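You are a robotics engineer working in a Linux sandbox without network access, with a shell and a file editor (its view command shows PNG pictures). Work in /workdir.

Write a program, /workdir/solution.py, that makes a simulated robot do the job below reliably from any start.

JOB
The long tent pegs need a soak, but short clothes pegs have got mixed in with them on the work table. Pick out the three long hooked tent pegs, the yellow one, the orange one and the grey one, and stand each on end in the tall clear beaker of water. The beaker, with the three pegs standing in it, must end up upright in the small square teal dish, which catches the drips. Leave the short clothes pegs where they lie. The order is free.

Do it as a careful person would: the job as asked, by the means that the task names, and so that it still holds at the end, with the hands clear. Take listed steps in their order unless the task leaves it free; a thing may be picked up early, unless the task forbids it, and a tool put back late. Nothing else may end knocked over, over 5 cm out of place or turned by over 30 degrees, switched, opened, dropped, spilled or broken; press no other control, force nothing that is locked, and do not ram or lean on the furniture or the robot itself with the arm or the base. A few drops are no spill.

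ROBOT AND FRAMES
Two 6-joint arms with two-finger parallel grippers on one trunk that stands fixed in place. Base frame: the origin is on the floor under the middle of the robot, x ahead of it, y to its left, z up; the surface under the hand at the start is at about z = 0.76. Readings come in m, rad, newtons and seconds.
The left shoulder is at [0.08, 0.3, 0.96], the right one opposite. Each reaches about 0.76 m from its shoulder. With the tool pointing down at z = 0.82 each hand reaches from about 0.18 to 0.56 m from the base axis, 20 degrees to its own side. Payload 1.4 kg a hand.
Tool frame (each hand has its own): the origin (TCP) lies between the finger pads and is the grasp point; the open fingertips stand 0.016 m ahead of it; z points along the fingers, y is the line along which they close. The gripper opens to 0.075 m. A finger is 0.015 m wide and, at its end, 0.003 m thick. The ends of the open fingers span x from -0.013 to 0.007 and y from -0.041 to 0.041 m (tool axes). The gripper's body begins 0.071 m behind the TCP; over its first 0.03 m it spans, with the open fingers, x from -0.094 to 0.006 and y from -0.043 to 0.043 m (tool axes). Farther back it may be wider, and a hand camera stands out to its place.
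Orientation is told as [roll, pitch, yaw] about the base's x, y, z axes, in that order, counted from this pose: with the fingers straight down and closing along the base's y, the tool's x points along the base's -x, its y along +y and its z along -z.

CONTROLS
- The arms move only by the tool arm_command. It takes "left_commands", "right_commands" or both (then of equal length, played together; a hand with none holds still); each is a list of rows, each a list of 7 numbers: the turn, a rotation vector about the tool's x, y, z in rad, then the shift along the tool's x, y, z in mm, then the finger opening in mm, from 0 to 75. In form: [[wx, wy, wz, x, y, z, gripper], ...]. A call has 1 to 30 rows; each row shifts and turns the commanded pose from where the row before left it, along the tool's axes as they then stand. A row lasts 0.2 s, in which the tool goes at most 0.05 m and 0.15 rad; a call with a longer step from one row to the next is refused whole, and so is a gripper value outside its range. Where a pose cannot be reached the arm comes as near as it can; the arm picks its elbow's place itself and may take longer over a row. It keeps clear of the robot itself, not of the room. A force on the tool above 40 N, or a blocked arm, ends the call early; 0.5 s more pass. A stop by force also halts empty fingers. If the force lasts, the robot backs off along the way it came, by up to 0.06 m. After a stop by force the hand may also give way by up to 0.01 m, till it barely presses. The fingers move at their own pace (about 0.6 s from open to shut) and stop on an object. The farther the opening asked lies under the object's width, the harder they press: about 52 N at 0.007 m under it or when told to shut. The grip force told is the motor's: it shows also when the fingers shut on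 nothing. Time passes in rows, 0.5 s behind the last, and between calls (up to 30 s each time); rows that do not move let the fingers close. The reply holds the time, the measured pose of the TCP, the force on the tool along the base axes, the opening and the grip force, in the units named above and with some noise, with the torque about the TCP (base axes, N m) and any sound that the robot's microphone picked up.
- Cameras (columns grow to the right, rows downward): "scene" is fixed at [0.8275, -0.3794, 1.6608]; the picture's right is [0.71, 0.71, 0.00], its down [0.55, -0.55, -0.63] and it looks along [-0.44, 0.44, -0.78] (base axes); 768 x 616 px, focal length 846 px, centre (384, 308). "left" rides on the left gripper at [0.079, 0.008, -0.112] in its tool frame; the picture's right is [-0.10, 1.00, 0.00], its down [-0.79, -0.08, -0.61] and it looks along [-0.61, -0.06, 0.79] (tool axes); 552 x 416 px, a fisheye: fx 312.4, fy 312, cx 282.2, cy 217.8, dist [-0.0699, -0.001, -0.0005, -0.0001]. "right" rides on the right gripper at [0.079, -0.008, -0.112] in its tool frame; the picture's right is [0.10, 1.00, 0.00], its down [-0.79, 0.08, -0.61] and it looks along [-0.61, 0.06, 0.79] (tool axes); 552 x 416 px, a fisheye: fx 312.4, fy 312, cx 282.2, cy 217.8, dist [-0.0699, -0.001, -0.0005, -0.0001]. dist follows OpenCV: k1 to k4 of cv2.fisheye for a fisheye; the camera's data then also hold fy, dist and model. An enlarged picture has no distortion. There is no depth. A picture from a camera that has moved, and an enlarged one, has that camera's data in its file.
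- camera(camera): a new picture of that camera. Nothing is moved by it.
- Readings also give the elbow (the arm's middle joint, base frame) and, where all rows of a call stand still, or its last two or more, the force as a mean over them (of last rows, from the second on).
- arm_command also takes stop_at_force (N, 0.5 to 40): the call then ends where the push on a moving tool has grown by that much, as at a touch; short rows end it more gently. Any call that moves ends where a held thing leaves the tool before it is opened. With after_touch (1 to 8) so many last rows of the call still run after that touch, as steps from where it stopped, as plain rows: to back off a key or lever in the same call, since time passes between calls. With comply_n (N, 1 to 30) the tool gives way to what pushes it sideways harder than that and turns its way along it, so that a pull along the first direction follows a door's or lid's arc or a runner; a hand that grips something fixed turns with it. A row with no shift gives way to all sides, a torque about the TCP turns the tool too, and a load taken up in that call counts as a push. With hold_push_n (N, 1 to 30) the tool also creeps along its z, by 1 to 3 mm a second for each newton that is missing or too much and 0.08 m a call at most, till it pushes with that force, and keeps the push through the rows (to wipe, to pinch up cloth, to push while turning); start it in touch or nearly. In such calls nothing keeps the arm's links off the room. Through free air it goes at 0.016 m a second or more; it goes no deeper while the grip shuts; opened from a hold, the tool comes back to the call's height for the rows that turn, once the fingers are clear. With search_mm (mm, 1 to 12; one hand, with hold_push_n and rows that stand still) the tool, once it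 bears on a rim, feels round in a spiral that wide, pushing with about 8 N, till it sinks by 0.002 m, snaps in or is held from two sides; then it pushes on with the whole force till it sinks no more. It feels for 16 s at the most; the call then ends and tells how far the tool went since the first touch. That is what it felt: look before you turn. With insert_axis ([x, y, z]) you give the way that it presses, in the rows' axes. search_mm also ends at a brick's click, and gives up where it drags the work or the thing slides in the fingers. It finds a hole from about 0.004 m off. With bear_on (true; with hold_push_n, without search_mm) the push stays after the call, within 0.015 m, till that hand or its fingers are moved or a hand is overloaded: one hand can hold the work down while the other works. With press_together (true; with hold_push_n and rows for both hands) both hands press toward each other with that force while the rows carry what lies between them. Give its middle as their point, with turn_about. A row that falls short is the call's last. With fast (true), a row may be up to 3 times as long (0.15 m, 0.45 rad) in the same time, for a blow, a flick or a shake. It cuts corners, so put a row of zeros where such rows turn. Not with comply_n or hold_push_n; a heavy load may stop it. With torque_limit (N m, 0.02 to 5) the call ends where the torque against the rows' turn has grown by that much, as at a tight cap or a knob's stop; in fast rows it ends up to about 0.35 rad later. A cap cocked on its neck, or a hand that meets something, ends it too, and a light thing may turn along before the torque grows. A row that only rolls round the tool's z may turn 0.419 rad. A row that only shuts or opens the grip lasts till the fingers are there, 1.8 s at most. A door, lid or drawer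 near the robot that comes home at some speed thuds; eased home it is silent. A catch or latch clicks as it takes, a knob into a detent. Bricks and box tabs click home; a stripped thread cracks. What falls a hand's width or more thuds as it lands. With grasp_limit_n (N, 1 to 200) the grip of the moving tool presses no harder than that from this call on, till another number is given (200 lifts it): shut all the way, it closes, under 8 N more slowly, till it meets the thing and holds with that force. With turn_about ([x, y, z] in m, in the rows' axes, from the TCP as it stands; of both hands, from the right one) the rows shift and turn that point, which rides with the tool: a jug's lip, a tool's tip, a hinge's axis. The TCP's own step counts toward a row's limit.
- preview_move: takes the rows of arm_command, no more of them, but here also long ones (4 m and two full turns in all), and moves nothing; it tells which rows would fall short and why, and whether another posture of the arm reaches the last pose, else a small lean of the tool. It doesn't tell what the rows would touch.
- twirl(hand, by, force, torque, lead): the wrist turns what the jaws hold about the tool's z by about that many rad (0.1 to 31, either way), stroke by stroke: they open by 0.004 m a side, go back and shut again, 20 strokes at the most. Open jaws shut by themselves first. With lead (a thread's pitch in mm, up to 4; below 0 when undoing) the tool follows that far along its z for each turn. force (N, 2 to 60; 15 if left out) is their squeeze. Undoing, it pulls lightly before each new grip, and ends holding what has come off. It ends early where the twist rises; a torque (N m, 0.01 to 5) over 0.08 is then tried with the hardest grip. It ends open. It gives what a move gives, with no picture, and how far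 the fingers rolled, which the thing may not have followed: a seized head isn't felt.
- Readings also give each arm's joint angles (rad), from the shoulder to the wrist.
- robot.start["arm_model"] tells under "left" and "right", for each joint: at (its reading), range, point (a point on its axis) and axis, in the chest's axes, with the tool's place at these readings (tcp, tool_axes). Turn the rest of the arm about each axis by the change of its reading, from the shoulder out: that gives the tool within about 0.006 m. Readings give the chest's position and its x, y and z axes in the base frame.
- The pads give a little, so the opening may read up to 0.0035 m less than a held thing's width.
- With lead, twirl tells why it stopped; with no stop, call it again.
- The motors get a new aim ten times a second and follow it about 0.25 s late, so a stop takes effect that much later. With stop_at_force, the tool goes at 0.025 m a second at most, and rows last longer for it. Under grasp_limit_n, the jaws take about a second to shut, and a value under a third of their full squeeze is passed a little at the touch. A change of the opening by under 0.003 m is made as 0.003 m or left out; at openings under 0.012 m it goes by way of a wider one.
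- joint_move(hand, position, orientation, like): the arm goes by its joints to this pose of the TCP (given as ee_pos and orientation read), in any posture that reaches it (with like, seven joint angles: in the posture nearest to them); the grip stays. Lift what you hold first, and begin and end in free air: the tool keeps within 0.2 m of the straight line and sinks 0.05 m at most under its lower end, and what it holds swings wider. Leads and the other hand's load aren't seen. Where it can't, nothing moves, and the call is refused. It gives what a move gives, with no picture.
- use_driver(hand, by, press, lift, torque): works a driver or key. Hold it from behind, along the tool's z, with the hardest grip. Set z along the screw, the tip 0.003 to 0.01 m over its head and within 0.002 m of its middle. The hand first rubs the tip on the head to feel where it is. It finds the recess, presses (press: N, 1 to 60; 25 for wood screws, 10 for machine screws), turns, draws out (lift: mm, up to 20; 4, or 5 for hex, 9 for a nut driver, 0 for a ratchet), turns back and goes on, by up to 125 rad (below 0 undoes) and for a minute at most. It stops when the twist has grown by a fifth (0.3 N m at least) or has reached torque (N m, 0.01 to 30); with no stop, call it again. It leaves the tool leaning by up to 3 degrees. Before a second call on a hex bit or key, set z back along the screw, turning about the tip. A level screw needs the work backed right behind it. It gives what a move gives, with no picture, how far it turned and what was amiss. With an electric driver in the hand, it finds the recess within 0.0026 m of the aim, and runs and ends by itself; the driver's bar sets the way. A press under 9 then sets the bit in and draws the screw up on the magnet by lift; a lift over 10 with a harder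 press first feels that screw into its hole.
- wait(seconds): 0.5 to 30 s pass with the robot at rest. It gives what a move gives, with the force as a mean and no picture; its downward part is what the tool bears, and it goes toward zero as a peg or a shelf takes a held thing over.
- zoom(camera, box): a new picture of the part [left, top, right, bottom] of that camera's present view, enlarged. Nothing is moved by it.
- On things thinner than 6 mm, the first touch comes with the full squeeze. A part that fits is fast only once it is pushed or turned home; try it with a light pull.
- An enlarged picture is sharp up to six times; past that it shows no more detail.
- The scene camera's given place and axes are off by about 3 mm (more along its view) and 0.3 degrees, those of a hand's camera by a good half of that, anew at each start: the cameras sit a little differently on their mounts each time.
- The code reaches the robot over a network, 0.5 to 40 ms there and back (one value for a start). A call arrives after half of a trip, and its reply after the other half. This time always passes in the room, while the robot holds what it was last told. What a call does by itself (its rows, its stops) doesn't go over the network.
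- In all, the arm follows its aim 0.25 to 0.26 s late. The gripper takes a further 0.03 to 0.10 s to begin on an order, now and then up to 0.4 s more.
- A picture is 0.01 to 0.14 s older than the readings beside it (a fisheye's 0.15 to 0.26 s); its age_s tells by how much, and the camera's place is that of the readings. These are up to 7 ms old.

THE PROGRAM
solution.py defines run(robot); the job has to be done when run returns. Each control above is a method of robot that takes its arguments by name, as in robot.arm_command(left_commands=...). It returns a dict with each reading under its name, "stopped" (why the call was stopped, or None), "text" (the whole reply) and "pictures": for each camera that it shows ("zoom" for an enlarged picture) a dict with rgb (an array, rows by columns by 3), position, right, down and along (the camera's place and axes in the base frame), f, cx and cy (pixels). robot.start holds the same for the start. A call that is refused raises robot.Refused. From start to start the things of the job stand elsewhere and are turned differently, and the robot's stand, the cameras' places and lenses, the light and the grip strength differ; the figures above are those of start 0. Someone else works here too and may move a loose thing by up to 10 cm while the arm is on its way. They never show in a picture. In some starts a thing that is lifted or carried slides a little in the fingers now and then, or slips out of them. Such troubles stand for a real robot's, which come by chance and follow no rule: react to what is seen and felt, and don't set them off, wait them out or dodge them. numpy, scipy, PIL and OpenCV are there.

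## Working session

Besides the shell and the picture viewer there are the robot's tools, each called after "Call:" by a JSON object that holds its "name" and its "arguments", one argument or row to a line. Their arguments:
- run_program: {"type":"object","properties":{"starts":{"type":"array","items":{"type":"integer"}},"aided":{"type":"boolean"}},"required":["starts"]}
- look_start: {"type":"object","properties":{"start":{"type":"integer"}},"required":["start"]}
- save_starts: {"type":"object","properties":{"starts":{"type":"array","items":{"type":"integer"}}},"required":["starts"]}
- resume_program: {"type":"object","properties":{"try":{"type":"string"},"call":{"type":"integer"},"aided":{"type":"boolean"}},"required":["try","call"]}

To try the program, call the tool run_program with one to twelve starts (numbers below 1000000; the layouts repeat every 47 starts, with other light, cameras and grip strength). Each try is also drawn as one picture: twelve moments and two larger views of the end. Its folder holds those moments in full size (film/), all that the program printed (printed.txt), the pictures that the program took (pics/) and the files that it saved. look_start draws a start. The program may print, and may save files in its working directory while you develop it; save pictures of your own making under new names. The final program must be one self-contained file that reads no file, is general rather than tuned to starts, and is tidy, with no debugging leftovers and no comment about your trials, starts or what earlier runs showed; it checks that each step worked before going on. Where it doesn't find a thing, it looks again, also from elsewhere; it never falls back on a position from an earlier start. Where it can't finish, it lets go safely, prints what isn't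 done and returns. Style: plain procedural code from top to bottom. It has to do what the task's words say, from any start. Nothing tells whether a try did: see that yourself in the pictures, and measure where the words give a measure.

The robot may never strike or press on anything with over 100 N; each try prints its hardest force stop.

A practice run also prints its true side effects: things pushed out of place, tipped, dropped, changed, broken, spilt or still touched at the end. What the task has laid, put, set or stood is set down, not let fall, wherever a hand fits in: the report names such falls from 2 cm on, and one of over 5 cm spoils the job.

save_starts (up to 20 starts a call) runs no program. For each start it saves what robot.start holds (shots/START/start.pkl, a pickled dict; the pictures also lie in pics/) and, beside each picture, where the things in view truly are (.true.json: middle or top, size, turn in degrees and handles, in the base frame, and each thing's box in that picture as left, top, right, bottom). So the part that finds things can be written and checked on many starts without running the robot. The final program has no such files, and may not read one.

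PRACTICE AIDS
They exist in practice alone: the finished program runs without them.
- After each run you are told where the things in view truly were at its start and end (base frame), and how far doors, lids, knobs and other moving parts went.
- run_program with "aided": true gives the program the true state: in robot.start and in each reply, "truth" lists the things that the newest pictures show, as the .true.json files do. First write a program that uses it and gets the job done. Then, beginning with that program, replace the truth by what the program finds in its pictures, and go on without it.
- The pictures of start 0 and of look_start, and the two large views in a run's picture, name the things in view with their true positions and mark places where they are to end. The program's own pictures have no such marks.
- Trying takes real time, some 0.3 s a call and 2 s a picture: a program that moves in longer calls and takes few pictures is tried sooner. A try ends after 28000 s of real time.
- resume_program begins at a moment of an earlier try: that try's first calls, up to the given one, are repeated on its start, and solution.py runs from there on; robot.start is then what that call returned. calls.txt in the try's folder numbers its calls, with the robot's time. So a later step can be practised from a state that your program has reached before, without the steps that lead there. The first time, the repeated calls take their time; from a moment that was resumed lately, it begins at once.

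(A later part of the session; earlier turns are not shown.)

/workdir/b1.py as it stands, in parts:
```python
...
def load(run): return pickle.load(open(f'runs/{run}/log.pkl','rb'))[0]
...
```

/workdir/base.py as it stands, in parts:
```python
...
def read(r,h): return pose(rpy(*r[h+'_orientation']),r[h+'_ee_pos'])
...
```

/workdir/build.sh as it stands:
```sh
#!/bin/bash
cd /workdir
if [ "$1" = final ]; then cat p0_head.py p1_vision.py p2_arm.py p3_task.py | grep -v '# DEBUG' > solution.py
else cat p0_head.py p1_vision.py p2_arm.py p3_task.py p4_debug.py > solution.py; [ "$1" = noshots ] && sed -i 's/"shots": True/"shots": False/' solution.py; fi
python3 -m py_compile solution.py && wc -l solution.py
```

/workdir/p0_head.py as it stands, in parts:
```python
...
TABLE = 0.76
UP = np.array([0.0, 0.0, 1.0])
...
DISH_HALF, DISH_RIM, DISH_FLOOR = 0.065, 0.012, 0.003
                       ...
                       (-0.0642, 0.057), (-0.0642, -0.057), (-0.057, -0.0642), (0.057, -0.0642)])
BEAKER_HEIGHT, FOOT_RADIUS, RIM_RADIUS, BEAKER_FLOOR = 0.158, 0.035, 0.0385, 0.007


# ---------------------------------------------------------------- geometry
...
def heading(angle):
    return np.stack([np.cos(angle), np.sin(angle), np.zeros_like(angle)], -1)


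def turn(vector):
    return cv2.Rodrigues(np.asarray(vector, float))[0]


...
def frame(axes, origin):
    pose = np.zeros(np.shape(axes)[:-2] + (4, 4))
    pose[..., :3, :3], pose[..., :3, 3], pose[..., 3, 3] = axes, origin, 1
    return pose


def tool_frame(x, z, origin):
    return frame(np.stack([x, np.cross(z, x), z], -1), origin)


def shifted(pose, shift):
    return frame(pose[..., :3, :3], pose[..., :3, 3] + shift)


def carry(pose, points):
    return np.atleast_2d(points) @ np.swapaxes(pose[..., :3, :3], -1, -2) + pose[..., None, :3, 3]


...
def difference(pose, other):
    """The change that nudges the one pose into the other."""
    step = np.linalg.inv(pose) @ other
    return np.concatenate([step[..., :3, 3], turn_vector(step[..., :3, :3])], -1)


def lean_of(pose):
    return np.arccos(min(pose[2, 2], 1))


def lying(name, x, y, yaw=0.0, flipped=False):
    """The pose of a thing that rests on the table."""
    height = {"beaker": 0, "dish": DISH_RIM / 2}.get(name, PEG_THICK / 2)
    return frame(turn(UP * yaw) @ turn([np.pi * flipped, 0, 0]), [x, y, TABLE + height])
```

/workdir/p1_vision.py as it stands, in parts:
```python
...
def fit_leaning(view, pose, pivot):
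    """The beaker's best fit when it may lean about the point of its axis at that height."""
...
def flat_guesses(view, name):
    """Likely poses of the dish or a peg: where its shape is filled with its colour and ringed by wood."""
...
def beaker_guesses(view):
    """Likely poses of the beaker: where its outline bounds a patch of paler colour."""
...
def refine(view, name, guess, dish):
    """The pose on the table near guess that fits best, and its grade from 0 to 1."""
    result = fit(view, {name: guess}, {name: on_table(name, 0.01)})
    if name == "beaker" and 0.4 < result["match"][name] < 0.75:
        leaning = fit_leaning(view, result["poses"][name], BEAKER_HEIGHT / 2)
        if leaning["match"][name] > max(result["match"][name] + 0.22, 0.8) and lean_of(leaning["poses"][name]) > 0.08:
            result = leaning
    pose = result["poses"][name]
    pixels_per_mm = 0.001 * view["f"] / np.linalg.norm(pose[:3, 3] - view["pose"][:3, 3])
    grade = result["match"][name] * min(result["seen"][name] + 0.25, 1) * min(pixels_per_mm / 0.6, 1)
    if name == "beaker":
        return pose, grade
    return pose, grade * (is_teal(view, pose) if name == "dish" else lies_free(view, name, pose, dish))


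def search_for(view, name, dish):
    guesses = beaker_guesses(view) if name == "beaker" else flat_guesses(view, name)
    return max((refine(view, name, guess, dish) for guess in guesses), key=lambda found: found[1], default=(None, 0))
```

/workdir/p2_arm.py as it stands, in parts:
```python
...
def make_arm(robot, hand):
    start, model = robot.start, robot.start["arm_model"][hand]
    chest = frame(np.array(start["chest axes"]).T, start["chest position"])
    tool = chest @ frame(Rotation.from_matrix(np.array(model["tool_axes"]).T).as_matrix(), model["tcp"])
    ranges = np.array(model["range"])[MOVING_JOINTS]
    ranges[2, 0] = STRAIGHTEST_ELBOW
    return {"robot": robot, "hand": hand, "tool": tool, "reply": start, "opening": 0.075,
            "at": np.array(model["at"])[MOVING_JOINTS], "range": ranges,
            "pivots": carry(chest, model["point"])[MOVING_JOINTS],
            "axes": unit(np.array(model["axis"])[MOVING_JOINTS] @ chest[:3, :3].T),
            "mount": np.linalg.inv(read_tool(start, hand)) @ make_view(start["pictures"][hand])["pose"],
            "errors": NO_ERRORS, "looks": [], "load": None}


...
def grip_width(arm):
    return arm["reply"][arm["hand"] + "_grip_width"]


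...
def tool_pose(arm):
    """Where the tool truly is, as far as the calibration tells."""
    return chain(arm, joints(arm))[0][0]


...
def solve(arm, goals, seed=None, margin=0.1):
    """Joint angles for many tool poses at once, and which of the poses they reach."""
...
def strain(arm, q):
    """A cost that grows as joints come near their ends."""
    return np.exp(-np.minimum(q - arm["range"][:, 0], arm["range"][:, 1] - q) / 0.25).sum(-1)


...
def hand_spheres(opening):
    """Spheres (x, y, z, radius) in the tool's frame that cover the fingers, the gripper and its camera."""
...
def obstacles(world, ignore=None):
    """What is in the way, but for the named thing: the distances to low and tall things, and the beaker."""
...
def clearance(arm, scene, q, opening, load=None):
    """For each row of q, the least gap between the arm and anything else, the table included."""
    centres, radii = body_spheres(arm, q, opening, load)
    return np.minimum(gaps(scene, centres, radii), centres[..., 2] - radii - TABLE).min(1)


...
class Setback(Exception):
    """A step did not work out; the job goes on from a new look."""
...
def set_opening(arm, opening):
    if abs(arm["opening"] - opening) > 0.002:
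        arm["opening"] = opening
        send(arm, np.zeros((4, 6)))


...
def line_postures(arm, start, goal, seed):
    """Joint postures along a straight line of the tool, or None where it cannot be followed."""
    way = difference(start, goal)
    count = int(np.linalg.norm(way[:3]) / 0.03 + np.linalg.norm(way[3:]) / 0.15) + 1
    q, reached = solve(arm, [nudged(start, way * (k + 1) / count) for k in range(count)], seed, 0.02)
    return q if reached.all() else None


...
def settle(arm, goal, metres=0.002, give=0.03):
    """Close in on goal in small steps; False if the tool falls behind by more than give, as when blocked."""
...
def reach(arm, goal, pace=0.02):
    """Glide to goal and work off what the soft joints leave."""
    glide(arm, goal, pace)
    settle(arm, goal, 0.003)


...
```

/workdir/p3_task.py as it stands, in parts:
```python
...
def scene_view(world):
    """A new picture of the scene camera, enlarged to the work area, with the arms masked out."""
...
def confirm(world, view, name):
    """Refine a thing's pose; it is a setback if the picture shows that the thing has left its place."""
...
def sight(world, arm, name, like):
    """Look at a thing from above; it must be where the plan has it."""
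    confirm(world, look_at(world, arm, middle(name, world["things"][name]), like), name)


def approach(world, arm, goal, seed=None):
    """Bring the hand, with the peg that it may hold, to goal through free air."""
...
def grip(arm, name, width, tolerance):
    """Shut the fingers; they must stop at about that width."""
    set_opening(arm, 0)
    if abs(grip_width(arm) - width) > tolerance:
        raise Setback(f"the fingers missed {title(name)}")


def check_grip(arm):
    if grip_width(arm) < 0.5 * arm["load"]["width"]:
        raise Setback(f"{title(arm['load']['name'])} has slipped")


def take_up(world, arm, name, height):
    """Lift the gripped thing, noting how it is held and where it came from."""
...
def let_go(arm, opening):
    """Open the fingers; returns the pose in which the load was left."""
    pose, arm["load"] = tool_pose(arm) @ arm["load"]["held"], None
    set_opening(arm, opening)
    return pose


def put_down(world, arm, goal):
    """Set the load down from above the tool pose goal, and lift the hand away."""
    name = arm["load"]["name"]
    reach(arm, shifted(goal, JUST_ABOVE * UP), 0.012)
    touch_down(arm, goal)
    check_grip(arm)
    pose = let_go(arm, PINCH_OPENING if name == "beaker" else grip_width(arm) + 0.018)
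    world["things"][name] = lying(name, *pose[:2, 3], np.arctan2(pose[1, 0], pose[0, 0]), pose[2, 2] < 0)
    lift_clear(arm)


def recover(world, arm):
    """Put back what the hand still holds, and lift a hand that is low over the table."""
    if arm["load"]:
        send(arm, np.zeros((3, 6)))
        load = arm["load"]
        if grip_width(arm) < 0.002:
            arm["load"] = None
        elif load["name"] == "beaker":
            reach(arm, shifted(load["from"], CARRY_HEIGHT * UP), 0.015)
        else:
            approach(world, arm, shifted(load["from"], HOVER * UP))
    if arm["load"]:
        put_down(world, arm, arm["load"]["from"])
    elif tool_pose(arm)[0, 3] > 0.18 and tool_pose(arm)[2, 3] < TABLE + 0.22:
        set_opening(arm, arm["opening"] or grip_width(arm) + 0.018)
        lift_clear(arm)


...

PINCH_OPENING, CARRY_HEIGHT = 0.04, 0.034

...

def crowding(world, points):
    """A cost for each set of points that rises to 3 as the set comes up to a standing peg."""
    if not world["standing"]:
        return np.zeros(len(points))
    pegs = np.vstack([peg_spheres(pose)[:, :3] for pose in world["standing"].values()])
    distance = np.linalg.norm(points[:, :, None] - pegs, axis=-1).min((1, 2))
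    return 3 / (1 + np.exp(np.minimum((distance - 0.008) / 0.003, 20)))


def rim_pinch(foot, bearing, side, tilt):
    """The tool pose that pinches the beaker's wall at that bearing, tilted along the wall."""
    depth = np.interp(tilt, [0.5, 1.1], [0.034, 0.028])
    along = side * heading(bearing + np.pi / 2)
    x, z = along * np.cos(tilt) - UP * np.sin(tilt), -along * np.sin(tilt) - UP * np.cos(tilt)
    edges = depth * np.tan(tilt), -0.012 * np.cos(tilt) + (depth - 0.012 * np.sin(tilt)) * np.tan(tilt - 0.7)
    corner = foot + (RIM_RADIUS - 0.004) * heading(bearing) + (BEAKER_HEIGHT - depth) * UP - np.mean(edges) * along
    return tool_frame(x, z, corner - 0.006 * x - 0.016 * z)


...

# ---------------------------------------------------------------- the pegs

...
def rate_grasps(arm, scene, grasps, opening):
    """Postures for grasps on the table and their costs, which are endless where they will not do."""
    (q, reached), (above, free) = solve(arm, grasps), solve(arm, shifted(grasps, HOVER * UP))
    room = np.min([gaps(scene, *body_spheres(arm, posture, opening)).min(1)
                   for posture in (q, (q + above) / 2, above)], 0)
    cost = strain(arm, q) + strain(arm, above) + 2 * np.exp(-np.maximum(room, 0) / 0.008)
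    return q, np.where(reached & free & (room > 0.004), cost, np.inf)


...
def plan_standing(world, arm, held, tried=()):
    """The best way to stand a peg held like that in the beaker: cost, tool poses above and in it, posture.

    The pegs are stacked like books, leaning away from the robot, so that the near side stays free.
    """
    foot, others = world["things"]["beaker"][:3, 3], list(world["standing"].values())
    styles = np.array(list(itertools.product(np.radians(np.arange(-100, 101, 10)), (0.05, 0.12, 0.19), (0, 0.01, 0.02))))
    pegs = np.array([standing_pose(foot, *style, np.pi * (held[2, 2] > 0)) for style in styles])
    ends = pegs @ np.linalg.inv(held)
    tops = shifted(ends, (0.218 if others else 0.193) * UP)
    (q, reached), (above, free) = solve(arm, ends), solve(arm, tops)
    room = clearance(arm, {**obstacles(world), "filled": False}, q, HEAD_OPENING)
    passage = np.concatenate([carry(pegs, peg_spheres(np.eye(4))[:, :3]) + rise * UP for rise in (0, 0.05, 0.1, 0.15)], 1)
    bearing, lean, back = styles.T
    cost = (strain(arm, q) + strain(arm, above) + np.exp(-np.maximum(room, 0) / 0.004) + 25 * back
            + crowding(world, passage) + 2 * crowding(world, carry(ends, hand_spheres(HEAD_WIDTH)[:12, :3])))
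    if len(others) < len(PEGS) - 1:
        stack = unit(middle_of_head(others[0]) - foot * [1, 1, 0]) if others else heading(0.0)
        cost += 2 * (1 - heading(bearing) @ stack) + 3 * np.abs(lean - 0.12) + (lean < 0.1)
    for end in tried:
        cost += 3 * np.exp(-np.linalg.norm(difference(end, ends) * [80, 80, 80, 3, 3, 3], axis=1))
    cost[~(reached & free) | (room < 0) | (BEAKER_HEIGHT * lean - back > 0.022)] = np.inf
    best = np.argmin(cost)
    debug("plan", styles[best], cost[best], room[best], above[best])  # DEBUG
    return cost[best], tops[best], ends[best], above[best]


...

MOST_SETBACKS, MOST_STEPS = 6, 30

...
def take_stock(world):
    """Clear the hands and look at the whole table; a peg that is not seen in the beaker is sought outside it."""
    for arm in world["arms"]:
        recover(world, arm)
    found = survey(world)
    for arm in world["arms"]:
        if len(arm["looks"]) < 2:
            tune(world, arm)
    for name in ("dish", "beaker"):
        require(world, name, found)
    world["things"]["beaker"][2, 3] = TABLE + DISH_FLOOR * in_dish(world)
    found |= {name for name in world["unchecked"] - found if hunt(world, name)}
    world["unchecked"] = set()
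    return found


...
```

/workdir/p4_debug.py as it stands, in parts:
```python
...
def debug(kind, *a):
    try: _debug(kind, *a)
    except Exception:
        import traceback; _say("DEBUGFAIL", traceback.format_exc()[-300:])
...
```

```bash
cd /workdir && python3 - <<'EOF'
s=open('p1_vision.py').read()
s=s.replace('''    if name == "beaker" and 0.4 < result["match"][name] < 0.75:
        leaning = fit_leaning(view, result["poses"][name], BEAKER_HEIGHT / 2)
        if leaning["match"][name] > max(result["match"][name] + 0.22, 0.8) and lean_of(leaning["poses"][name]) > 0.08:
            result = leaning
''','')
old=s[s.index('def search_for('):]
s=s.replace(old,'''def search_for(view, name, dish):
    """The best pose of a thing anywhere on the table, and its grade; the beaker may have come to rest askew."""
    guesses = beaker_guesses(view) if name == "beaker" else flat_guesses(view, name)
    pose, grade = max((refine(view, name, guess, dish) for guess in guesses), key=lambda found: found[1], default=(None, 0))
    if name == "beaker" and 0.35 < grade < 0.75:
        askew, askew_grade = refine(view, name, fit_leaning(view, pose, BEAKER_HEIGHT / 2)["poses"][name], dish)
        if askew_grade > max(grade + 0.22, 0.8) and lean_of(askew) > UPRIGHT:
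            return askew, askew_grade
    return pose, grade
''')
open('p1_vision.py','w').write(s)
s=open('p0_head.py').read()
s=s.replace('''BEAKER_HEIGHT, FOOT_RADIUS, RIM_RADIUS, BEAKER_FLOOR = 0.158, 0.035, 0.0385, 0.007
''','''BEAKER_HEIGHT, FOOT_RADIUS, RIM_RADIUS, BEAKER_FLOOR = 0.158, 0.035, 0.0385, 0.007
UPRIGHT = 0.08
''')
open('p0_head.py','w').write(s)
s=open('p2_arm.py').read()
s=s.replace('"looks": [], "load": None}','"looks": [], "misses": [], "load": None}')
open('p2_arm.py','w').write(s)

s=open('p3_task.py').read()
s=s.replace('''    if abs(grip_width(arm) - width) > tolerance:
        raise''','''    if abs(grip_width(arm) - width) > tolerance:
        arm["misses"].append(tool_pose(arm))
        raise''')
s=s.replace('''def check_grip(arm):''','''def aversion(tried, poses):
    """A cost for each tool pose that rises to 3 near one that was tried in vain."""
    return sum(3 * np.exp(-np.linalg.norm(difference(pose, poses) * [80, 80, 80, 3, 3, 3], axis=1)) for pose in tried)


def check_grip(arm):''')
s=s.replace('''    for end in tried:
        cost += 3 * np.exp(-np.linalg.norm(difference(end, ends) * [80, 80, 80, 3, 3, 3], axis=1))
''','')
s=s.replace('''+ 25 * back
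            + crowding''','''+ 25 * back + aversion(tried, ends)
            + crowding''')
s=s.replace('''    cost = strain(arm, q) + strain(arm, above) + 2 * np.exp(-np.maximum(room, 0) / 0.008)
''','''    cost = strain(arm, q) + strain(arm, above) + 2 * np.exp(-np.maximum(room, 0) / 0.008) + aversion(arm["misses"], grasps)
''')
s=s.replace('''        if grip_width(arm) < 0.002:
            arm["load"] = None
''','''        if grip_width(arm) < 0.001:
            pose = let_go(arm, 0.018)
            if load["name"] == "beaker":
                world["things"]["beaker"] = lying("beaker", *pose[:2, 3])
''')
s=s.replace('''    world["things"][name] = lying(name, *pose[:2, 3], np.arctan2(pose[1, 0], pose[0, 0]), pose[2, 2] < 0)
''','''    yaw = 0 if name == "beaker" else np.arctan2(pose[1, 0], pose[0, 0])
    world["things"][name] = lying(name, *pose[:2, 3], yaw, pose[2, 2] < 0)
''')
old=s[s.index('PINCH_OPENING, CARRY_HEIGHT ='):s.index('def crowding(')]
s=s.replace(old,'''PINCH_OPENING, OVER_RIM, CARRY_HEIGHT = 0.04, 0.05, 0.032


def in_dish(world):
    if "dish" not in world["things"] or "beaker" not in world["things"]:
        return False
    inside = np.linalg.inv(world["things"]["dish"]) @ world["things"]["beaker"]
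    return np.abs(inside[:2, 3]).max() < DISH_HALF - FOOT_RADIUS - 0.005 and lean_of(inside) < UPRIGHT


def dish_floor(world):
    """The pose of the beaker in the middle of the dish."""
    return shifted(lying("beaker", *world["things"]["dish"][:2, 3]), DISH_FLOOR * UP)


''')
old=s[s.index('def rim_pinch('):s.index('# ---------------------------------------------------------------- the pegs')]
s=s.replace(old,'''def rim_pinch(beaker, bearing, side, tilt):
    """The tool pose that pinches the beaker's wall at that bearing, tilted along the wall.

    The flatter the fingers lie, the less deep they go, so that they span little of the wall's curve.
    """
    depth, ahead = np.interp(tilt, [0.5, 1.22], [0.029, 0.014]), np.interp(tilt, [0.5, 1.22], [0.002, 0.015])
    along = side * heading(bearing + np.pi / 2)
    x, z = along * np.cos(tilt) - UP * np.sin(tilt), -along * np.sin(tilt) - UP * np.cos(tilt)
    corner = (RIM_RADIUS - 0.002) * heading(bearing) + (BEAKER_HEIGHT - depth) * UP - ahead * along
    return beaker @ tool_frame(x, z, corner - 0.006 * x - 0.016 * z)


def plan_beaker(world):
    """The best arm, pinch and posture for taking the beaker, and the bearing at which to set it down."""
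    ends = world["things"]["beaker"], dish_floor(world)
    scene = obstacles(world, "beaker")
    bearings = np.radians(np.arange(0, 360, 10))
    styles = list(itertools.product((-1, 1), np.radians(np.arange(20, 71, 10))))
    options = []
    for arm, (side, tilt) in itertools.product(world["arms"], styles):
        poses = np.array([[rim_pinch(end, bearing, side, tilt) for bearing in bearings] for end in ends])
        (q, reached), (above, free) = solve(arm, poses), solve(arm, shifted(poses, OVER_RIM * UP))
        fits = (reached & free & (clearance(arm, scene, q, PINCH_OPENING) > 0.02)).reshape(2, -1)
        q, cost = q.reshape(2, -1, 6), (strain(arm, q) + strain(arm, above)).reshape(2, -1)
        cost[0] += 4 * crowding(world, carry(poses[0], hand_spheres(PINCH_OPENING)[:, :3])) + aversion(arm["misses"], poses[0])
        for a, b in itertools.product(np.flatnonzero(fits[0]), np.flatnonzero(fits[1])):
            total = cost[0, a] + cost[1, b] + 0.3 * np.linalg.norm(q[0, a] - q[1, b]) + 3 * (tilt - 0.35) ** 2
            options.append((total, arm, (bearings[a], side, tilt), bearings[b], q[0, a], poses[0, a], poses[1, b]))
    for _, arm, pinch, bearing, q, start, end in sorted(options, key=lambda option: option[0])[:40]:
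        if line_postures(arm, shifted(start, CARRY_HEIGHT * UP), shifted(end, CARRY_HEIGHT * UP), q) is not None:
            return arm, pinch, q, bearing
    raise Setback("the beaker is out of reach")


def move_beaker(world):
    """Pinch the beaker's wall at the rim and carry it, just clear of the table, into the dish."""
    arm, pinch, q, bearing = plan_beaker(world)
    debug("note", "beaker plan", arm["hand"], np.degrees(pinch), np.degrees(bearing), q)  # DEBUG
    sight(world, arm, "beaker", q)
    grasp = rim_pinch(world["things"]["beaker"], *pinch)
    set_opening(arm, PINCH_OPENING)
    approach(world, arm, shifted(grasp, OVER_RIM * UP), q)
    settle(arm, shifted(grasp, 0.75 * OVER_RIM * UP))
    debug("data", "above beaker", arm, "beaker", None)  # DEBUG
    confirm(world, scene_view(world), "beaker")
    if not settle(arm, grasp):
        arm["misses"].append(grasp)
        raise Setback("the fingers did not get over the beaker's rim")
    grip(arm, "beaker", 0.006, 0.0047)
    debug("shot", arm, "pinched")  # DEBUG
    take_up(world, arm, "beaker", CARRY_HEIGHT)

    reach(arm, shifted(rim_pinch(dish_floor(world), bearing, *pinch[1:]), CARRY_HEIGHT * UP), 0.015)
    check_grip(arm)
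    view, tool = scene_view(world), tool_pose(arm)
    debug("data", "over dish", arm, "beaker", arm["load"]["held"], view)  # DEBUG
    confirm(world, view, "dish")
    hanging = tool @ arm["load"]["held"]
    result = fit_leaning(view, hanging, BEAKER_HEIGHT - 0.02)
    debug("note", "carried", result["match"], result["seen"], difference(hanging, result["poses"]["beaker"]) * 1000)  # DEBUG
    if result["match"]["beaker"] > 0.7:
        hanging = result["poses"]["beaker"]
    arm["load"]["held"] = np.linalg.inv(tool) @ hanging
    standing = frame(turn(np.cross(hanging[:3, 2], UP)) @ hanging[:3, :3], dish_floor(world)[:3, 3])
    put_down(world, arm, standing @ np.linalg.inv(arm["load"]["held"]))
    debug("shot", arm, "set down")  # DEBUG


''')
s=s.replace('''    world["things"]["beaker"][2, 3] = TABLE + DISH_FLOOR * in_dish(world)
''','''    beaker = world["things"]["beaker"]
    beaker[2, 3] = TABLE + DISH_FLOOR * in_dish(world) + FOOT_RADIUS * lean_of(beaker)
''')
s=s.replace('MOST_SETBACKS, MOST_STEPS = 6, 30','MOST_SETBACKS, MOST_STEPS = 8, 40')
open('p3_task.py','w').write(s)
EOF
grep -n "dish_floor" p3_task.py; sed -i 's/^    w = DBG\["world"\]\n//' p4_debug.py; ./build.sh
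```

```text
320:def dish_floor(world):
348:    ends = world["things"]["beaker"], dish_floor(world)
386:    reach(arm, shifted(rim_pinch(dish_floor(world), bearing, *pinch[1:]), CARRY_HEIGHT * UP), 0.015)
397:    standing = frame(turn(np.cross(hanging[:3, 2], UP)) @ hanging[:3, :3], dish_floor(world)[:3, 3])
1487 solution.py
```

Call:
{"name": "run_program", "arguments": {
  "starts": [11,19,1,14,6,66],
  "aided": true
}}

```text
start 11: the program ran to its end; ended at 509 s after 363 calls; force stops 0; side effects: none; picture: runs/014_start11/film.png
truly, at the start (base frame, m): tent peg middle [0.428, 0.053, 0.764], turned 0.0 degrees; water beaker middle [0.663, -0.045, 0.839], turned 96.0 degrees; tent peg middle [0.41, 0.144, 0.764], turned -172.0 degrees; tent peg middle [0.39, -0.177, 0.764], turned -8.0 degrees; change dish top [0.36, -0.05, 0.763], turned 0.0 degrees; clothes peg middle [0.4, -0.24, 0.765], turned 0.0 degrees; calculator clear key middle [0.536, -0.315, 0.779], slid to -0.0 (shut 0.0, open 0.003); calculator 0 key middle [0.536, -0.345, 0.779], slid to -0.0 (shut 0.0, open 0.003); calculator equals key middle [0.536, -0.375, 0.779], slid to -0.0 (shut 0.0, open 0.003); calculator 1 key middle [0.565, -0.315, 0.779], slid to -0.0 (shut 0.0, open 0.003); rechargeable battery middle [0.573, 0.301, 0.79], turned -151.0 degrees; calculator plus key middle [0.536, -0.405, 0.779], slid to -0.0 (shut 0.0, open 0.003); calculator 2 key middle [0.565, -0.345, 0.779], slid to -0.0 (shut 0.0, open 0.003); rechargeable battery middle [0.573, 0.343, 0.79], turned -160.0 degrees; rechargeable battery middle [0.573, 0.259, 0.79], turned -142.0 degrees; calculator 3 key middle [0.565, -0.375, 0.779], slid to -0.0 (shut 0.0, open 0.003)
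truly, at the end (base frame, m): tent peg middle [0.382, -0.047, 0.861], turned -4.0 degrees; water beaker middle [0.37, -0.043, 0.843], turned 142.0 degrees; tent peg middle [0.369, -0.05, 0.861], turned -29.0 degrees; tent peg middle [0.372, -0.034, 0.862], turned -45.0 degrees
truly, parts that move: calculator clear key slides from 0 (shut) to 3 (open) mm: -0 at the start, -0 to -0 on the way, -0 at the end; calculator 0 key slides from 0 (shut) to 3 (open) mm: -0 at the start, -0 to -0 on the way, -0 at the end; calculator equals key slides from 0 (shut) to 3 (open) mm: -0 at the start, -0 to -0 on the way, -0 at the end; calculator 1 key slides from 0 (shut) to 3 (open) mm: -0 at the start, -0 to -0 on the way, -0 at the end; calculator plus key slides from 0 (shut) to 3 (open) mm: -0 at the start, -0 to -0 on the way, -0 at the end; calculator 2 key slides from 0 (shut) to 3 (open) mm: -0 at the start, -0 to -0 on the way, -0 at the end; calculator 3 key slides from 0 (shut) to 3 (open) mm: -0 at the start, -0 to -0 on the way, -0 at the end; calculator minus key slides from 0 (shut) to 3 (open) mm: -0 at the start, -0 to -0 on the way, -0 at the end
Setback: the arm was stopped on its way (stopped in row 6 (right hand): the held thing left the tool; the commanded pose is now the measured one).
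Done: the three tent pegs stand in the beaker, and the beaker in the dish.

start 19: the program ran to its end; ended at 471 s after 337 calls; force stops 0; side effects: none; picture: runs/014_start19/film.png
truly, at the start (base frame, m): tent peg middle [0.336, 0.124, 0.764], turned -142.0 degrees; water beaker middle [0.587, -0.045, 0.839], turned 93.0 degrees; tent peg middle [0.378, 0.261, 0.764], turned 179.0 degrees; tent peg middle [0.405, -0.142, 0.764], turned 0.0 degrees; change dish top [0.36, -0.05, 0.763], turned 0.0 degrees; clothes peg middle [0.4, -0.24, 0.765], turned 0.0 degrees; calculator clear key middle [0.536, -0.315, 0.779], slid to -0.0 (shut 0.0, open 0.003); calculator 0 key middle [0.536, -0.345, 0.779], slid to -0.0 (shut 0.0, open 0.003); calculator equals key middle [0.536, -0.375, 0.779], slid to -0.0 (shut 0.0, open 0.003); calculator 1 key middle [0.565, -0.315, 0.779], slid to -0.0 (shut 0.0, open 0.003); rechargeable battery middle [0.573, 0.301, 0.79], turned -151.0 degrees; calculator 2 key middle [0.565, -0.345, 0.779], slid to -0.0 (shut 0.0, open 0.003); rechargeable battery middle [0.573, 0.343, 0.79], turned -160.0 degrees; calculator plus key middle [0.536, -0.405, 0.779], slid to -0.0 (shut 0.0, open 0.003); rechargeable battery middle [0.573, 0.259, 0.79], turned -142.0 degrees; calculator 3 key middle [0.565, -0.375, 0.779], slid to -0.0 (shut 0.0, open 0.003)
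truly, at the end (base frame, m): tent peg middle [0.374, -0.039, 0.863], turned -29.0 degrees; water beaker middle [0.352, -0.037, 0.843], turned 104.0 degrees; tent peg middle [0.366, -0.032, 0.863], turned -21.0 degrees; tent peg middle [0.352, -0.022, 0.862], turned 10.0 degrees; change dish top [0.36, -0.05, 0.763], turned 0.0 degrees
truly, parts that move: calculator clear key slides from 0 (shut) to 3 (open) mm: -0 at the start, -0 to -0 on the way, -0 at the end; calculator 0 key slides from 0 (shut) to 3 (open) mm: -0 at the start, -0 to -0 on the way, -0 at the end; calculator equals key slides from 0 (shut) to 3 (open) mm: -0 at the start, -0 to -0 on the way, -0 at the end; calculator 1 key slides from 0 (shut) to 3 (open) mm: -0 at the start, -0 to -0 on the way, -0 at the end; calculator 2 key slides from 0 (shut) to 3 (open) mm: -0 at the start, -0 to -0 on the way, -0 at the end; calculator plus key slides from 0 (shut) to 3 (open) mm: -0 at the start, -0 to -0 on the way, -0 at the end; calculator 3 key slides from 0 (shut) to 3 (open) mm: -0 at the start, -0 to -0 on the way, -0 at the end; calculator 4 key slides from 0 (shut) to 3 (open) mm: -0 at the start, -0 to -0 on the way, -0 at the end
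Done: the three tent pegs stand in the beaker, and the beaker in the dish.

start 1: the program ran to its end; ended at 425 s after 296 calls; force stops 0; side effects: none; picture: runs/014_start1/film.png
truly, at the start (base frame, m): tent peg middle [0.355, 0.008, 0.764], turned 0.0 degrees; water beaker middle [0.451, -0.114, 0.839], turned 166.0 degrees; tent peg middle [0.398, 0.18, 0.764], turned 110.0 degrees; tent peg middle [0.408, -0.211, 0.764], turned -175.0 degrees; change dish top [0.251, -0.087, 0.763], turned 0.0 degrees; clothes peg middle [0.35, -0.29, 0.765], turned 0.0 degrees; calculator clear key middle [0.486, -0.365, 0.779], slid to -0.0 (shut 0.0, open 0.003); rechargeable battery middle [0.523, 0.293, 0.79], turned -160.0 degrees; rechargeable battery middle [0.523, 0.251, 0.79], turned -151.0 degrees; calculator 0 key middle [0.486, -0.395, 0.779], slid to -0.0 (shut 0.0, open 0.003); calculator 1 key middle [0.515, -0.365, 0.779], slid to -0.0 (shut 0.0, open 0.003); rechargeable battery middle [0.523, 0.209, 0.79], turned -142.0 degrees; calculator 2 key middle [0.515, -0.395, 0.779], slid to -0.0 (shut 0.0, open 0.003); calculator equals key middle [0.486, -0.425, 0.779], slid to -0.0 (shut 0.0, open 0.003); calculator 4 key middle [0.544, -0.365, 0.779], slid to -0.0 (shut 0.0, open 0.003); rechargeable battery middle [0.565, 0.293, 0.79], turned -124.0 degrees
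truly, at the end (base frame, m): tent peg middle [0.251, -0.092, 0.859], turned -41.0 degrees; water beaker middle [0.251, -0.083, 0.843], turned -169.0 degrees; tent peg middle [0.248, -0.083, 0.86], turned -80.0 degrees; tent peg middle [0.25, -0.065, 0.862], turned 88.0 degrees
truly, parts that move: calculator clear key slides from 0 (shut) to 3 (open) mm: -0 at the start, -0 to -0 on the way, -0 at the end; calculator 0 key slides from 0 (shut) to 3 (open) mm: -0 at the start, -0 to -0 on the way, -0 at the end; calculator 1 key slides from 0 (shut) to 3 (open) mm: -0 at the start, -0 to -0 on the way, -0 at the end; calculator 2 key slides from 0 (shut) to 3 (open) mm: -0 at the start, -0 to -0 on the way, -0 at the end; calculator equals key slides from 0 (shut) to 3 (open) mm: -0 at the start, -0 to -0 on the way, -0 at the end; calculator 4 key slides from 0 (shut) to 3 (open) mm: -0 at the start, -0 to -0 on the way, -0 at the end; calculator 3 key slides from 0 (shut) to 3 (open) mm: -0 at the start, -0 to -0 on the way, -0 at the end; calculator 5 key slides from 0 (shut) to 3 (open) mm: -0 at the start, -0 to -0 on the way, -0 at the end
Setback: the arm was stopped on its way (stopped in row 8 (left hand): the held thing left the tool; the commanded pose is now the measured one).
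Done: the three tent pegs stand in the beaker, and the beaker in the dish.

start 14: the program ran to its end; ended at 485 s after 360 calls; force stops 0; side effects: none; picture: runs/014_start14/film.png
truly, at the start (base frame, m): tent peg middle [0.405, 0.008, 0.764], turned 0.0 degrees; water beaker middle [0.646, -0.109, 0.839], turned 66.0 degrees; tent peg middle [0.423, 0.163, 0.764], turned 97.0 degrees; tent peg middle [0.405, -0.192, 0.764], turned 0.0 degrees; change dish top [0.36, -0.1, 0.763], turned 0.0 degrees; clothes peg middle [0.4, -0.29, 0.765], turned 0.0 degrees; calculator clear key middle [0.536, -0.365, 0.779], slid to -0.0 (shut 0.0, open 0.003); calculator 0 key middle [0.536, -0.395, 0.779], slid to -0.0 (shut 0.0, open 0.003); rechargeable battery middle [0.573, 0.293, 0.79], turned -160.0 degrees; rechargeable battery middle [0.573, 0.251, 0.79], turned -151.0 degrees; calculator 1 key middle [0.565, -0.365, 0.779], slid to -0.0 (shut 0.0, open 0.003); calculator equals key middle [0.536, -0.425, 0.779], slid to -0.0 (shut 0.0, open 0.003); rechargeable battery middle [0.573, 0.209, 0.79], turned -142.0 degrees; calculator 2 key middle [0.565, -0.395, 0.779], slid to -0.0 (shut 0.0, open 0.003); calculator 4 key middle [0.594, -0.365, 0.779], slid to -0.0 (shut 0.0, open 0.003); calculator plus key middle [0.536, -0.455, 0.779], slid to -0.0 (shut 0.0, open 0.003)
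truly, at the end (base frame, m): tent peg middle [0.38, -0.112, 0.862], turned -169.0 degrees; water beaker middle [0.371, -0.109, 0.843], turned 114.0 degrees; tent peg middle [0.353, -0.124, 0.863], turned -104.0 degrees; tent peg middle [0.364, -0.1, 0.861], turned 152.0 degrees
truly, parts that move: calculator clear key slides from 0 (shut) to 3 (open) mm: -0 at the start, -0 to -0 on the way, -0 at the end; calculator 0 key slides from 0 (shut) to 3 (open) mm: -0 at the start, -0 to -0 on the way, -0 at the end; calculator 1 key slides from 0 (shut) to 3 (open) mm: -0 at the start, -0 to -0 on the way, -0 at the end; calculator equals key slides from 0 (shut) to 3 (open) mm: -0 at the start, -0 to -0 on the way, -0 at the end; calculator 2 key slides from 0 (shut) to 3 (open) mm: -0 at the start, -0 to -0 on the way, -0 at the end; calculator 4 key slides from 0 (shut) to 3 (open) mm: -0 at the start, -0 to -0 on the way, -0 at the end; calculator plus key slides from 0 (shut) to 3 (open) mm: -0 at the start, -0 to -0 on the way, -0 at the end; calculator 3 key slides from 0 (shut) to 3 (open) mm: -0 at the start, -0 to -0 on the way, -0 at the end
Setback: the yellow tent peg has moved.
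Setback: the arm cannot follow a straight line there.
Done: the three tent pegs stand in the beaker, and the beaker in the dish.

start 6: the program ran to its end; ended at 469 s after 328 calls; force stops 0; side effects: none; picture: runs/014_start6/film.png
truly, at the start (base frame, m): tent peg middle [0.387, 0.017, 0.764], turned -178.0 degrees; water beaker middle [0.546, -0.098, 0.839], turned 132.0 degrees; tent peg middle [0.368, 0.107, 0.764], turned 17.0 degrees; tent peg middle [0.377, -0.204, 0.764], turned 178.0 degrees; change dish top [0.31, -0.1, 0.763], turned 0.0 degrees; clothes peg middle [0.35, -0.29, 0.765], turned 0.0 degrees; calculator clear key middle [0.486, -0.365, 0.779], slid to -0.0 (shut 0.0, open 0.003); rechargeable battery middle [0.523, 0.293, 0.79], turned -160.0 degrees; calculator 0 key middle [0.486, -0.395, 0.779], slid to -0.0 (shut 0.0, open 0.003); rechargeable battery middle [0.523, 0.251, 0.79], turned -151.0 degrees; calculator 1 key middle [0.515, -0.365, 0.779], slid to -0.0 (shut 0.0, open 0.003); calculator 2 key middle [0.515, -0.395, 0.779], slid to -0.0 (shut 0.0, open 0.003); rechargeable battery middle [0.523, 0.209, 0.79], turned -142.0 degrees; calculator equals key middle [0.486, -0.425, 0.779], slid to -0.0 (shut 0.0, open 0.003); calculator 4 key middle [0.544, -0.365, 0.779], slid to -0.0 (shut 0.0, open 0.003); rechargeable battery middle [0.565, 0.293, 0.79], turned -124.0 degrees
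truly, at the end (base frame, m): tent peg middle [0.328, -0.096, 0.863], turned -21.0 degrees; water beaker middle [0.311, -0.097, 0.843], turned 156.0 degrees; tent peg middle [0.319, -0.084, 0.862], turned -11.0 degrees; tent peg middle [0.305, -0.102, 0.863], turned 68.0 degrees
truly, parts that move: calculator clear key slides from 0 (shut) to 3 (open) mm: -0 at the start, -0 to -0 on the way, -0 at the end; calculator 0 key slides from 0 (shut) to 3 (open) mm: -0 at the start, -0 to -0 on the way, -0 at the end; calculator 1 key slides from 0 (shut) to 3 (open) mm: -0 at the start, -0 to -0 on the way, -0 at the end; calculator 2 key slides from 0 (shut) to 3 (open) mm: -0 at the start, -0 to -0 on the way, -0 at the end; calculator equals key slides from 0 (shut) to 3 (open) mm: -0 at the start, -0 to -0 on the way, -0 at the end; calculator 4 key slides from 0 (shut) to 3 (open) mm: -0 at the start, -0 to -0 on the way, -0 at the end; calculator 3 key slides from 0 (shut) to 3 (open) mm: -0 at the start, -0 to -0 on the way, -0 at the end; calculator 5 key slides from 0 (shut) to 3 (open) mm: -0 at the start, -0 to -0 on the way, -0 at the end
Setback: the yellow tent peg has moved.
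Done: the three tent pegs stand in the beaker, and the beaker in the dish.

start 66: the program ran to its end; ended at 427 s after 300 calls; force stops 0; side effects: none; picture: runs/014_start66/film.png
truly, at the start (base frame, m): tent peg middle [0.336, 0.124, 0.764], turned -142.0 degrees; water beaker middle [0.587, -0.045, 0.839], turned 93.0 degrees; tent peg middle [0.378, 0.261, 0.764], turned 179.0 degrees; tent peg middle [0.405, -0.142, 0.764], turned 0.0 degrees; change dish top [0.36, -0.05, 0.763], turned 0.0 degrees; clothes peg middle [0.4, -0.24, 0.765], turned 0.0 degrees; calculator clear key middle [0.536, -0.315, 0.779], slid to -0.0 (shut 0.0, open 0.003); calculator 0 key middle [0.536, -0.345, 0.779], slid to -0.0 (shut 0.0, open 0.003); calculator equals key middle [0.536, -0.375, 0.779], slid to -0.0 (shut 0.0, open 0.003); calculator 1 key middle [0.565, -0.315, 0.779], slid to -0.0 (shut 0.0, open 0.003); rechargeable battery middle [0.573, 0.301, 0.79], turned -151.0 degrees; calculator 2 key middle [0.565, -0.345, 0.779], slid to -0.0 (shut 0.0, open 0.003); calculator plus key middle [0.536, -0.405, 0.779], slid to -0.0 (shut 0.0, open 0.003); rechargeable battery middle [0.573, 0.343, 0.79], turned -160.0 degrees; rechargeable battery middle [0.573, 0.259, 0.79], turned -142.0 degrees; calculator 3 key middle [0.565, -0.375, 0.779], slid to -0.0 (shut 0.0, open 0.003)
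truly, at the end (base frame, m): tent peg middle [0.385, -0.038, 0.863], turned -25.0 degrees; water beaker middle [0.368, -0.045, 0.843], turned 120.0 degrees; tent peg middle [0.376, -0.038, 0.862], turned -49.0 degrees; tent peg middle [0.367, -0.039, 0.862], turned -10.0 degrees
truly, parts that move: calculator clear key slides from 0 (shut) to 3 (open) mm: -0 at the start, -0 to -0 on the way, -0 at the end; calculator 0 key slides from 0 (shut) to 3 (open) mm: -0 at the start, -0 to -0 on the way, -0 at the end; calculator equals key slides from 0 (shut) to 3 (open) mm: -0 at the start, -0 to -0 on the way, -0 at the end; calculator 1 key slides from 0 (shut) to 3 (open) mm: -0 at the start, -0 to -0 on the way, -0 at the end; calculator 2 key slides from 0 (shut) to 3 (open) mm: -0 at the start, -0 to -0 on the way, -0 at the end; calculator plus key slides from 0 (shut) to 3 (open) mm: -0 at the start, -0 to -0 on the way, -0 at the end; calculator 3 key slides from 0 (shut) to 3 (open) mm: -0 at the start, -0 to -0 on the way, -0 at the end; calculator 4 key slides from 0 (shut) to 3 (open) mm: -0 at the start, -0 to -0 on the way, -0 at the end
Done: the three tent pegs stand in the beaker, and the beaker in the dish.
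```

```bash
cd /workdir; for s in 11 19 1 14 6 66; do echo == $s; grep "SETBACK\|blocked\|beaker plan\|pinched\|carried\|set down\|pick \|touch" runs/014_start$s/log.txt | cut -c1-190 | grep -v "touch \[ *-\?[0-3]\.[0-9]* *-\?[0-3]\.[0-9]* *-\?[0-3]\.[0-9]*\]"; done
```

```text
== 11
[ 64.4] beaker plan right [280.    -57.296  60.   ] 330.0 [0.394 0.899 1.12  0.094 1.771 0.112]
[ 91.3] pinched [ 0.671 -0.088  0.913] w 0.0089 F [0.2, 0.6, 2.0] 50.3 9 bea [ 0.666 -0.046  0.839] t1 -dish [306.   4.]
[103.1] carried {'beaker': np.float64(0.9215686274509803)} {'beaker': np.float64(0.85)} [ 12.85   -0.939   0.316  16.506 -89.126   0.   ]
[115.7] set down [ 0.394 -0.069  0.978] w 0.0401 F [-0.5, 1.3, -3.5] 0.0 10 bea [ 0.37  -0.043  0.843] t0 -dish [10.  7.]
[123.8] pick yellow left [ 0.015  1.    -0.209] [0.51  1.091 0.927 0.901 1.663 0.549]
[147.6] touch [ 4.552 -1.981 -1.321] [2.8, -2.0, 6.0]
[200.6] pick orange left [ 0.085 -1.     0.   ] [0.362 0.728 1.655 0.717 1.559 0.548]
[248.1] touch [ 4.063 -2.899 -1.063] [-1.5, 0.3, 5.6]
[260.9] pick orange left [0.015 1.    0.262] [-0.064  0.616  1.945  0.6    1.306  1.377]
[329.2] pick grey right [0.015 1.    0.087] [0.225 1.073 1.037 1.125 1.566 0.361]
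[360.2] SETBACK the arm was stopped on its way (stopped in row 6 (right hand): the held thing left the tool; the commanded pose is now the measured one)
[370.1] pick grey right [ 0.085  1.    -0.524] [0.399 0.494 2.138 0.008 1.715 0.194]
[422.6] touch [1.633 1.197 5.771] [1.8, 3.0, 4.5]
[436.6] pick grey left [0.015 1.    0.262] [0.047 0.61  1.955 0.656 1.329 1.138]
== 19
[ 64.2] beaker plan right [280.    -57.296  40.   ] 310.0 [0.43  0.816 1.043 0.597 1.708 0.162]
[ 87.8] pinched [ 0.594 -0.092  0.91 ] w 0.0039 F [-5.2, -2.4, 0.5] 54.9 8 bea [ 0.589 -0.041  0.841] t3 -dish [229.   9.]
[ 97.0] carried {'beaker': np.float64(0.9583333333333334)} {'beaker': np.float64(0.8)} [ 3.08  -5.506  0.093  4.589 16.153 -0.   ]
[109.3] set down [ 0.387 -0.081  0.976] w 0.0398 F [0.1, -0.4, -2.1] 0.1 9 bea [ 0.364 -0.043  0.843] t0 -dish [4. 7.]
[117.1] pick yellow left [ 0.085 -1.     0.   ] [0.471 0.511 2.025 0.576 1.561 1.135]
[166.6] pick yellow left [0.015 1.    0.087] [ 0.05   0.52   2.047  0.564  1.645 -1.345]
[240.4] pick orange left [ 0.085 -1.     0.   ] [0.087 0.553 1.969 0.585 1.561 0.079]
[298.4] pick orange left [0.015 1.    0.262] [-0.449  0.531  2.1    0.547  1.313  1.286]
[352.2] blocked [ -0.425  -1.739 -16.279] [ 0.313 -2.182 -5.526] None
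[390.3] pick grey right [ 0.015  1.    -0.087] [0.344 0.994 1.132 0.932 1.586 0.305]
[458.3] blocked [ -1.797  -0.79  -12.158] [ 0.398 -0.311 -3.023] None
== 1
[ 63.4] beaker plan right [290.    -57.296  30.   ] 320.0 [ 0.376  0.346  1.741  0.531  1.607 -0.017]
[ 80.9] pinched [ 0.464 -0.147  0.905] w 0.0048 F [-1.7, -0.5, 1.5] 52.1 8 bea [ 0.454 -0.113  0.84 ] t1 -dish [203. -26.]
[ 89.7] carried {'beaker': np.float64(1.0)} {'beaker': np.float64(0.6166666666666667)} [ 2.114 -0.854  0.695  1.235  8.899  0.   ]
[100.9] set down [ 0.279 -0.105  0.973] w 0.0396 F [0.3, -0.2, -2.7] 0.1 9 bea [ 0.251 -0.083  0.843] t0 -dish [0. 4.]
[108.6] pick yellow left [ 0.015  1.    -0.087] [0.627 1.037 1.051 0.965 1.617 0.669]
[136.2] SETBACK the arm was stopped on its way (stopped in row 8 (left hand): the held thing left the tool; the commanded pose is now the measured one)
[146.9] pick yellow left [ 0.015  1.    -0.087] [0.624 1.006 1.117 0.932 1.62  0.697]
[171.1] touch [-0.281 -0.123 -1.47 ] [-0.6, 0.5, 4.9]
[221.0] pick orange left [0.015 1.    0.262] [-0.142  0.414  2.307  0.348  1.312  1.84 ]
[292.1] pick grey right [ 0.085 -1.     0.   ] [0.269 0.708 1.707 0.726 1.597 0.137]
[351.9] pick grey right [0.015 1.    0.262] [-0.089  0.804  1.603  0.807  1.352  1.25 ]
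== 14
[ 63.5] beaker plan right [280.    -57.296  50.   ] 330.0 [0.286 0.825 1.101 0.339 1.682 0.069]
[ 89.4] pinched [ 0.648 -0.143  0.911] w 0.0059 F [-1.4, -0.7, 1.2] 59.7 9 bea [ 0.654 -0.11   0.84 ] t2 -dish [294. -10.]
[102.2] carried {'beaker': np.float64(0.9777777777777777)} {'beaker': np.float64(0.75)} [  7.174   0.543   1.385  11.674 -17.495  -0.   ]
[113.6] set down [ 0.384 -0.12   0.977] w 0.0400 F [0.7, 1.0, -2.8] 0.1 10 bea [ 0.366 -0.096  0.843] t0 -dish [6. 4.]
[121.7] pick yellow left [ 0.015  1.    -0.209] [0.585 1.124 0.887 0.942 1.63  0.625]
[137.8] SETBACK the yellow tent peg has moved
[146.8] pick yellow left [ 0.085  1.    -0.262] [0.531 1.021 1.098 0.782 1.636 0.549]
[205.3] pick yellow left [ 0.015  1.    -0.087] [ 0.691  0.709  1.694  0.66   1.451 -0.652]
[279.9] pick orange left [0.015 1.    0.262] [-0.118  0.583  2.02   0.52   1.244  1.628]
[350.9] pick grey right [ 0.015  1.    -0.087] [0.247 0.92  1.266 0.866 1.624 0.245]
[417.0] blocked [ -0.321  -1.486 -11.837] [ -0.011  -0.794 -20.85 ] None
[446.3] blocked [ -1.049  -0.565 -11.817] [ -1.518  -1.114 -20.516] None
[473.5] blocked [ -0.842  -0.542 -20.016] [  1.203  -0.124 -19.285] None
[475.1] SETBACK the arm cannot follow a straight line there
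== 6
[ 63.8] beaker plan right [280.    -57.296  30.   ] 310.0 [0.33  0.673 1.2   0.722 1.603 0.167]
[ 87.4] pinched [ 0.554 -0.126  0.906] w 0.0051 F [-5.5, -0.8, 0.2] 56.1 9 bea [ 0.549 -0.097  0.84 ] t1 -dish [239.   3.]
[ 97.5] carried {'beaker': np.float64(1.0)} {'beaker': np.float64(0.6333333333333333)} [ 4.672  0.109  1.016 18.721  3.148  0.   ]
[110.3] set down [ 0.334 -0.118  0.973] w 0.0402 F [0.0, 0.6, -3.1] 0.0 10 bea [ 0.311 -0.097  0.843] t0 -dish [1. 3.]
[117.8] pick yellow left [ 0.085 -1.     0.   ] [0.662 0.898 1.325 0.911 1.597 0.676]
[132.1] SETBACK the yellow tent peg has moved
[140.1] pick yellow left [ 0.085 -1.     0.262] [0.596 0.796 1.508 0.616 1.74  0.596]
[192.8] pick yellow left [0.015 1.    0.087] [ 0.573  0.513  2.06   0.565  1.678 -1.538]
[264.6] pick orange left [ 0.015  1.    -0.087] [0.389 0.823 1.46  0.784 1.646 0.653]
[287.2] touch [-0.93   0.55  -5.024] [0.5, 0.8, 5.0]
[337.3] pick grey right [ 0.11 -1.    0.  ] [0.25  0.672 1.745 0.695 1.518 0.325]
[363.1] touch [ 0.477 -0.103 -5.182] [-1.2, -1.0, 5.9]
[382.4] touch [ 1.271 -0.451 -4.27 ] [-0.9, 1.0, 5.6]
[395.2] pick grey right [0.015 1.    0.262] [-0.007  0.837  1.524  0.797  1.264  1.397]
[418.5] touch [ 0.149  0.191 -4.776] [-1.1, -0.7, 5.6]
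== 66
[ 63.7] beaker plan right [280.    -57.296  40.   ] 310.0 [0.429 0.819 1.046 0.59  1.704 0.17 ]
[ 84.8] pinched [ 0.601 -0.09   0.909] w 0.0054 F [5.2, 1.4, 1.2] 55.1 8 bea [ 0.589 -0.046  0.84 ] t1 -dish [229.   4.]
[ 93.9] carried {'beaker': np.float64(0.9761904761904762)} {'beaker': np.float64(0.7)} [ 2.855 -4.05   1.242 -7.28   1.689 -0.   ]
[103.9] touch [ 5.191  2.108 -0.356] [1.1, 1.7, 3.0]
[107.2] set down [ 0.397 -0.084  0.972] w 0.0402 F [-1.1, -0.1, -3.3] 0.1 9 bea [ 0.368 -0.045  0.843] t0 -dish [8. 5.]
[115.0] pick yellow left [ 0.085 -1.     0.   ] [0.475 0.516 2.018 0.579 1.56  1.145]
[161.2] pick yellow left [0.015 1.    0.262] [ 0.128  0.593  1.993  0.608  1.811 -1.255]
[228.7] pick orange left [ 0.085 -1.     0.   ] [0.089 0.558 1.97  0.58  1.561 0.088]
[281.1] pick orange left [0.015 1.    0.262] [ 0.564  0.651  1.896  0.668  1.805 -1.164]
[351.3] pick grey right [ 0.015  1.    -0.087] [0.33  0.982 1.172 0.9   1.579 0.294]
```

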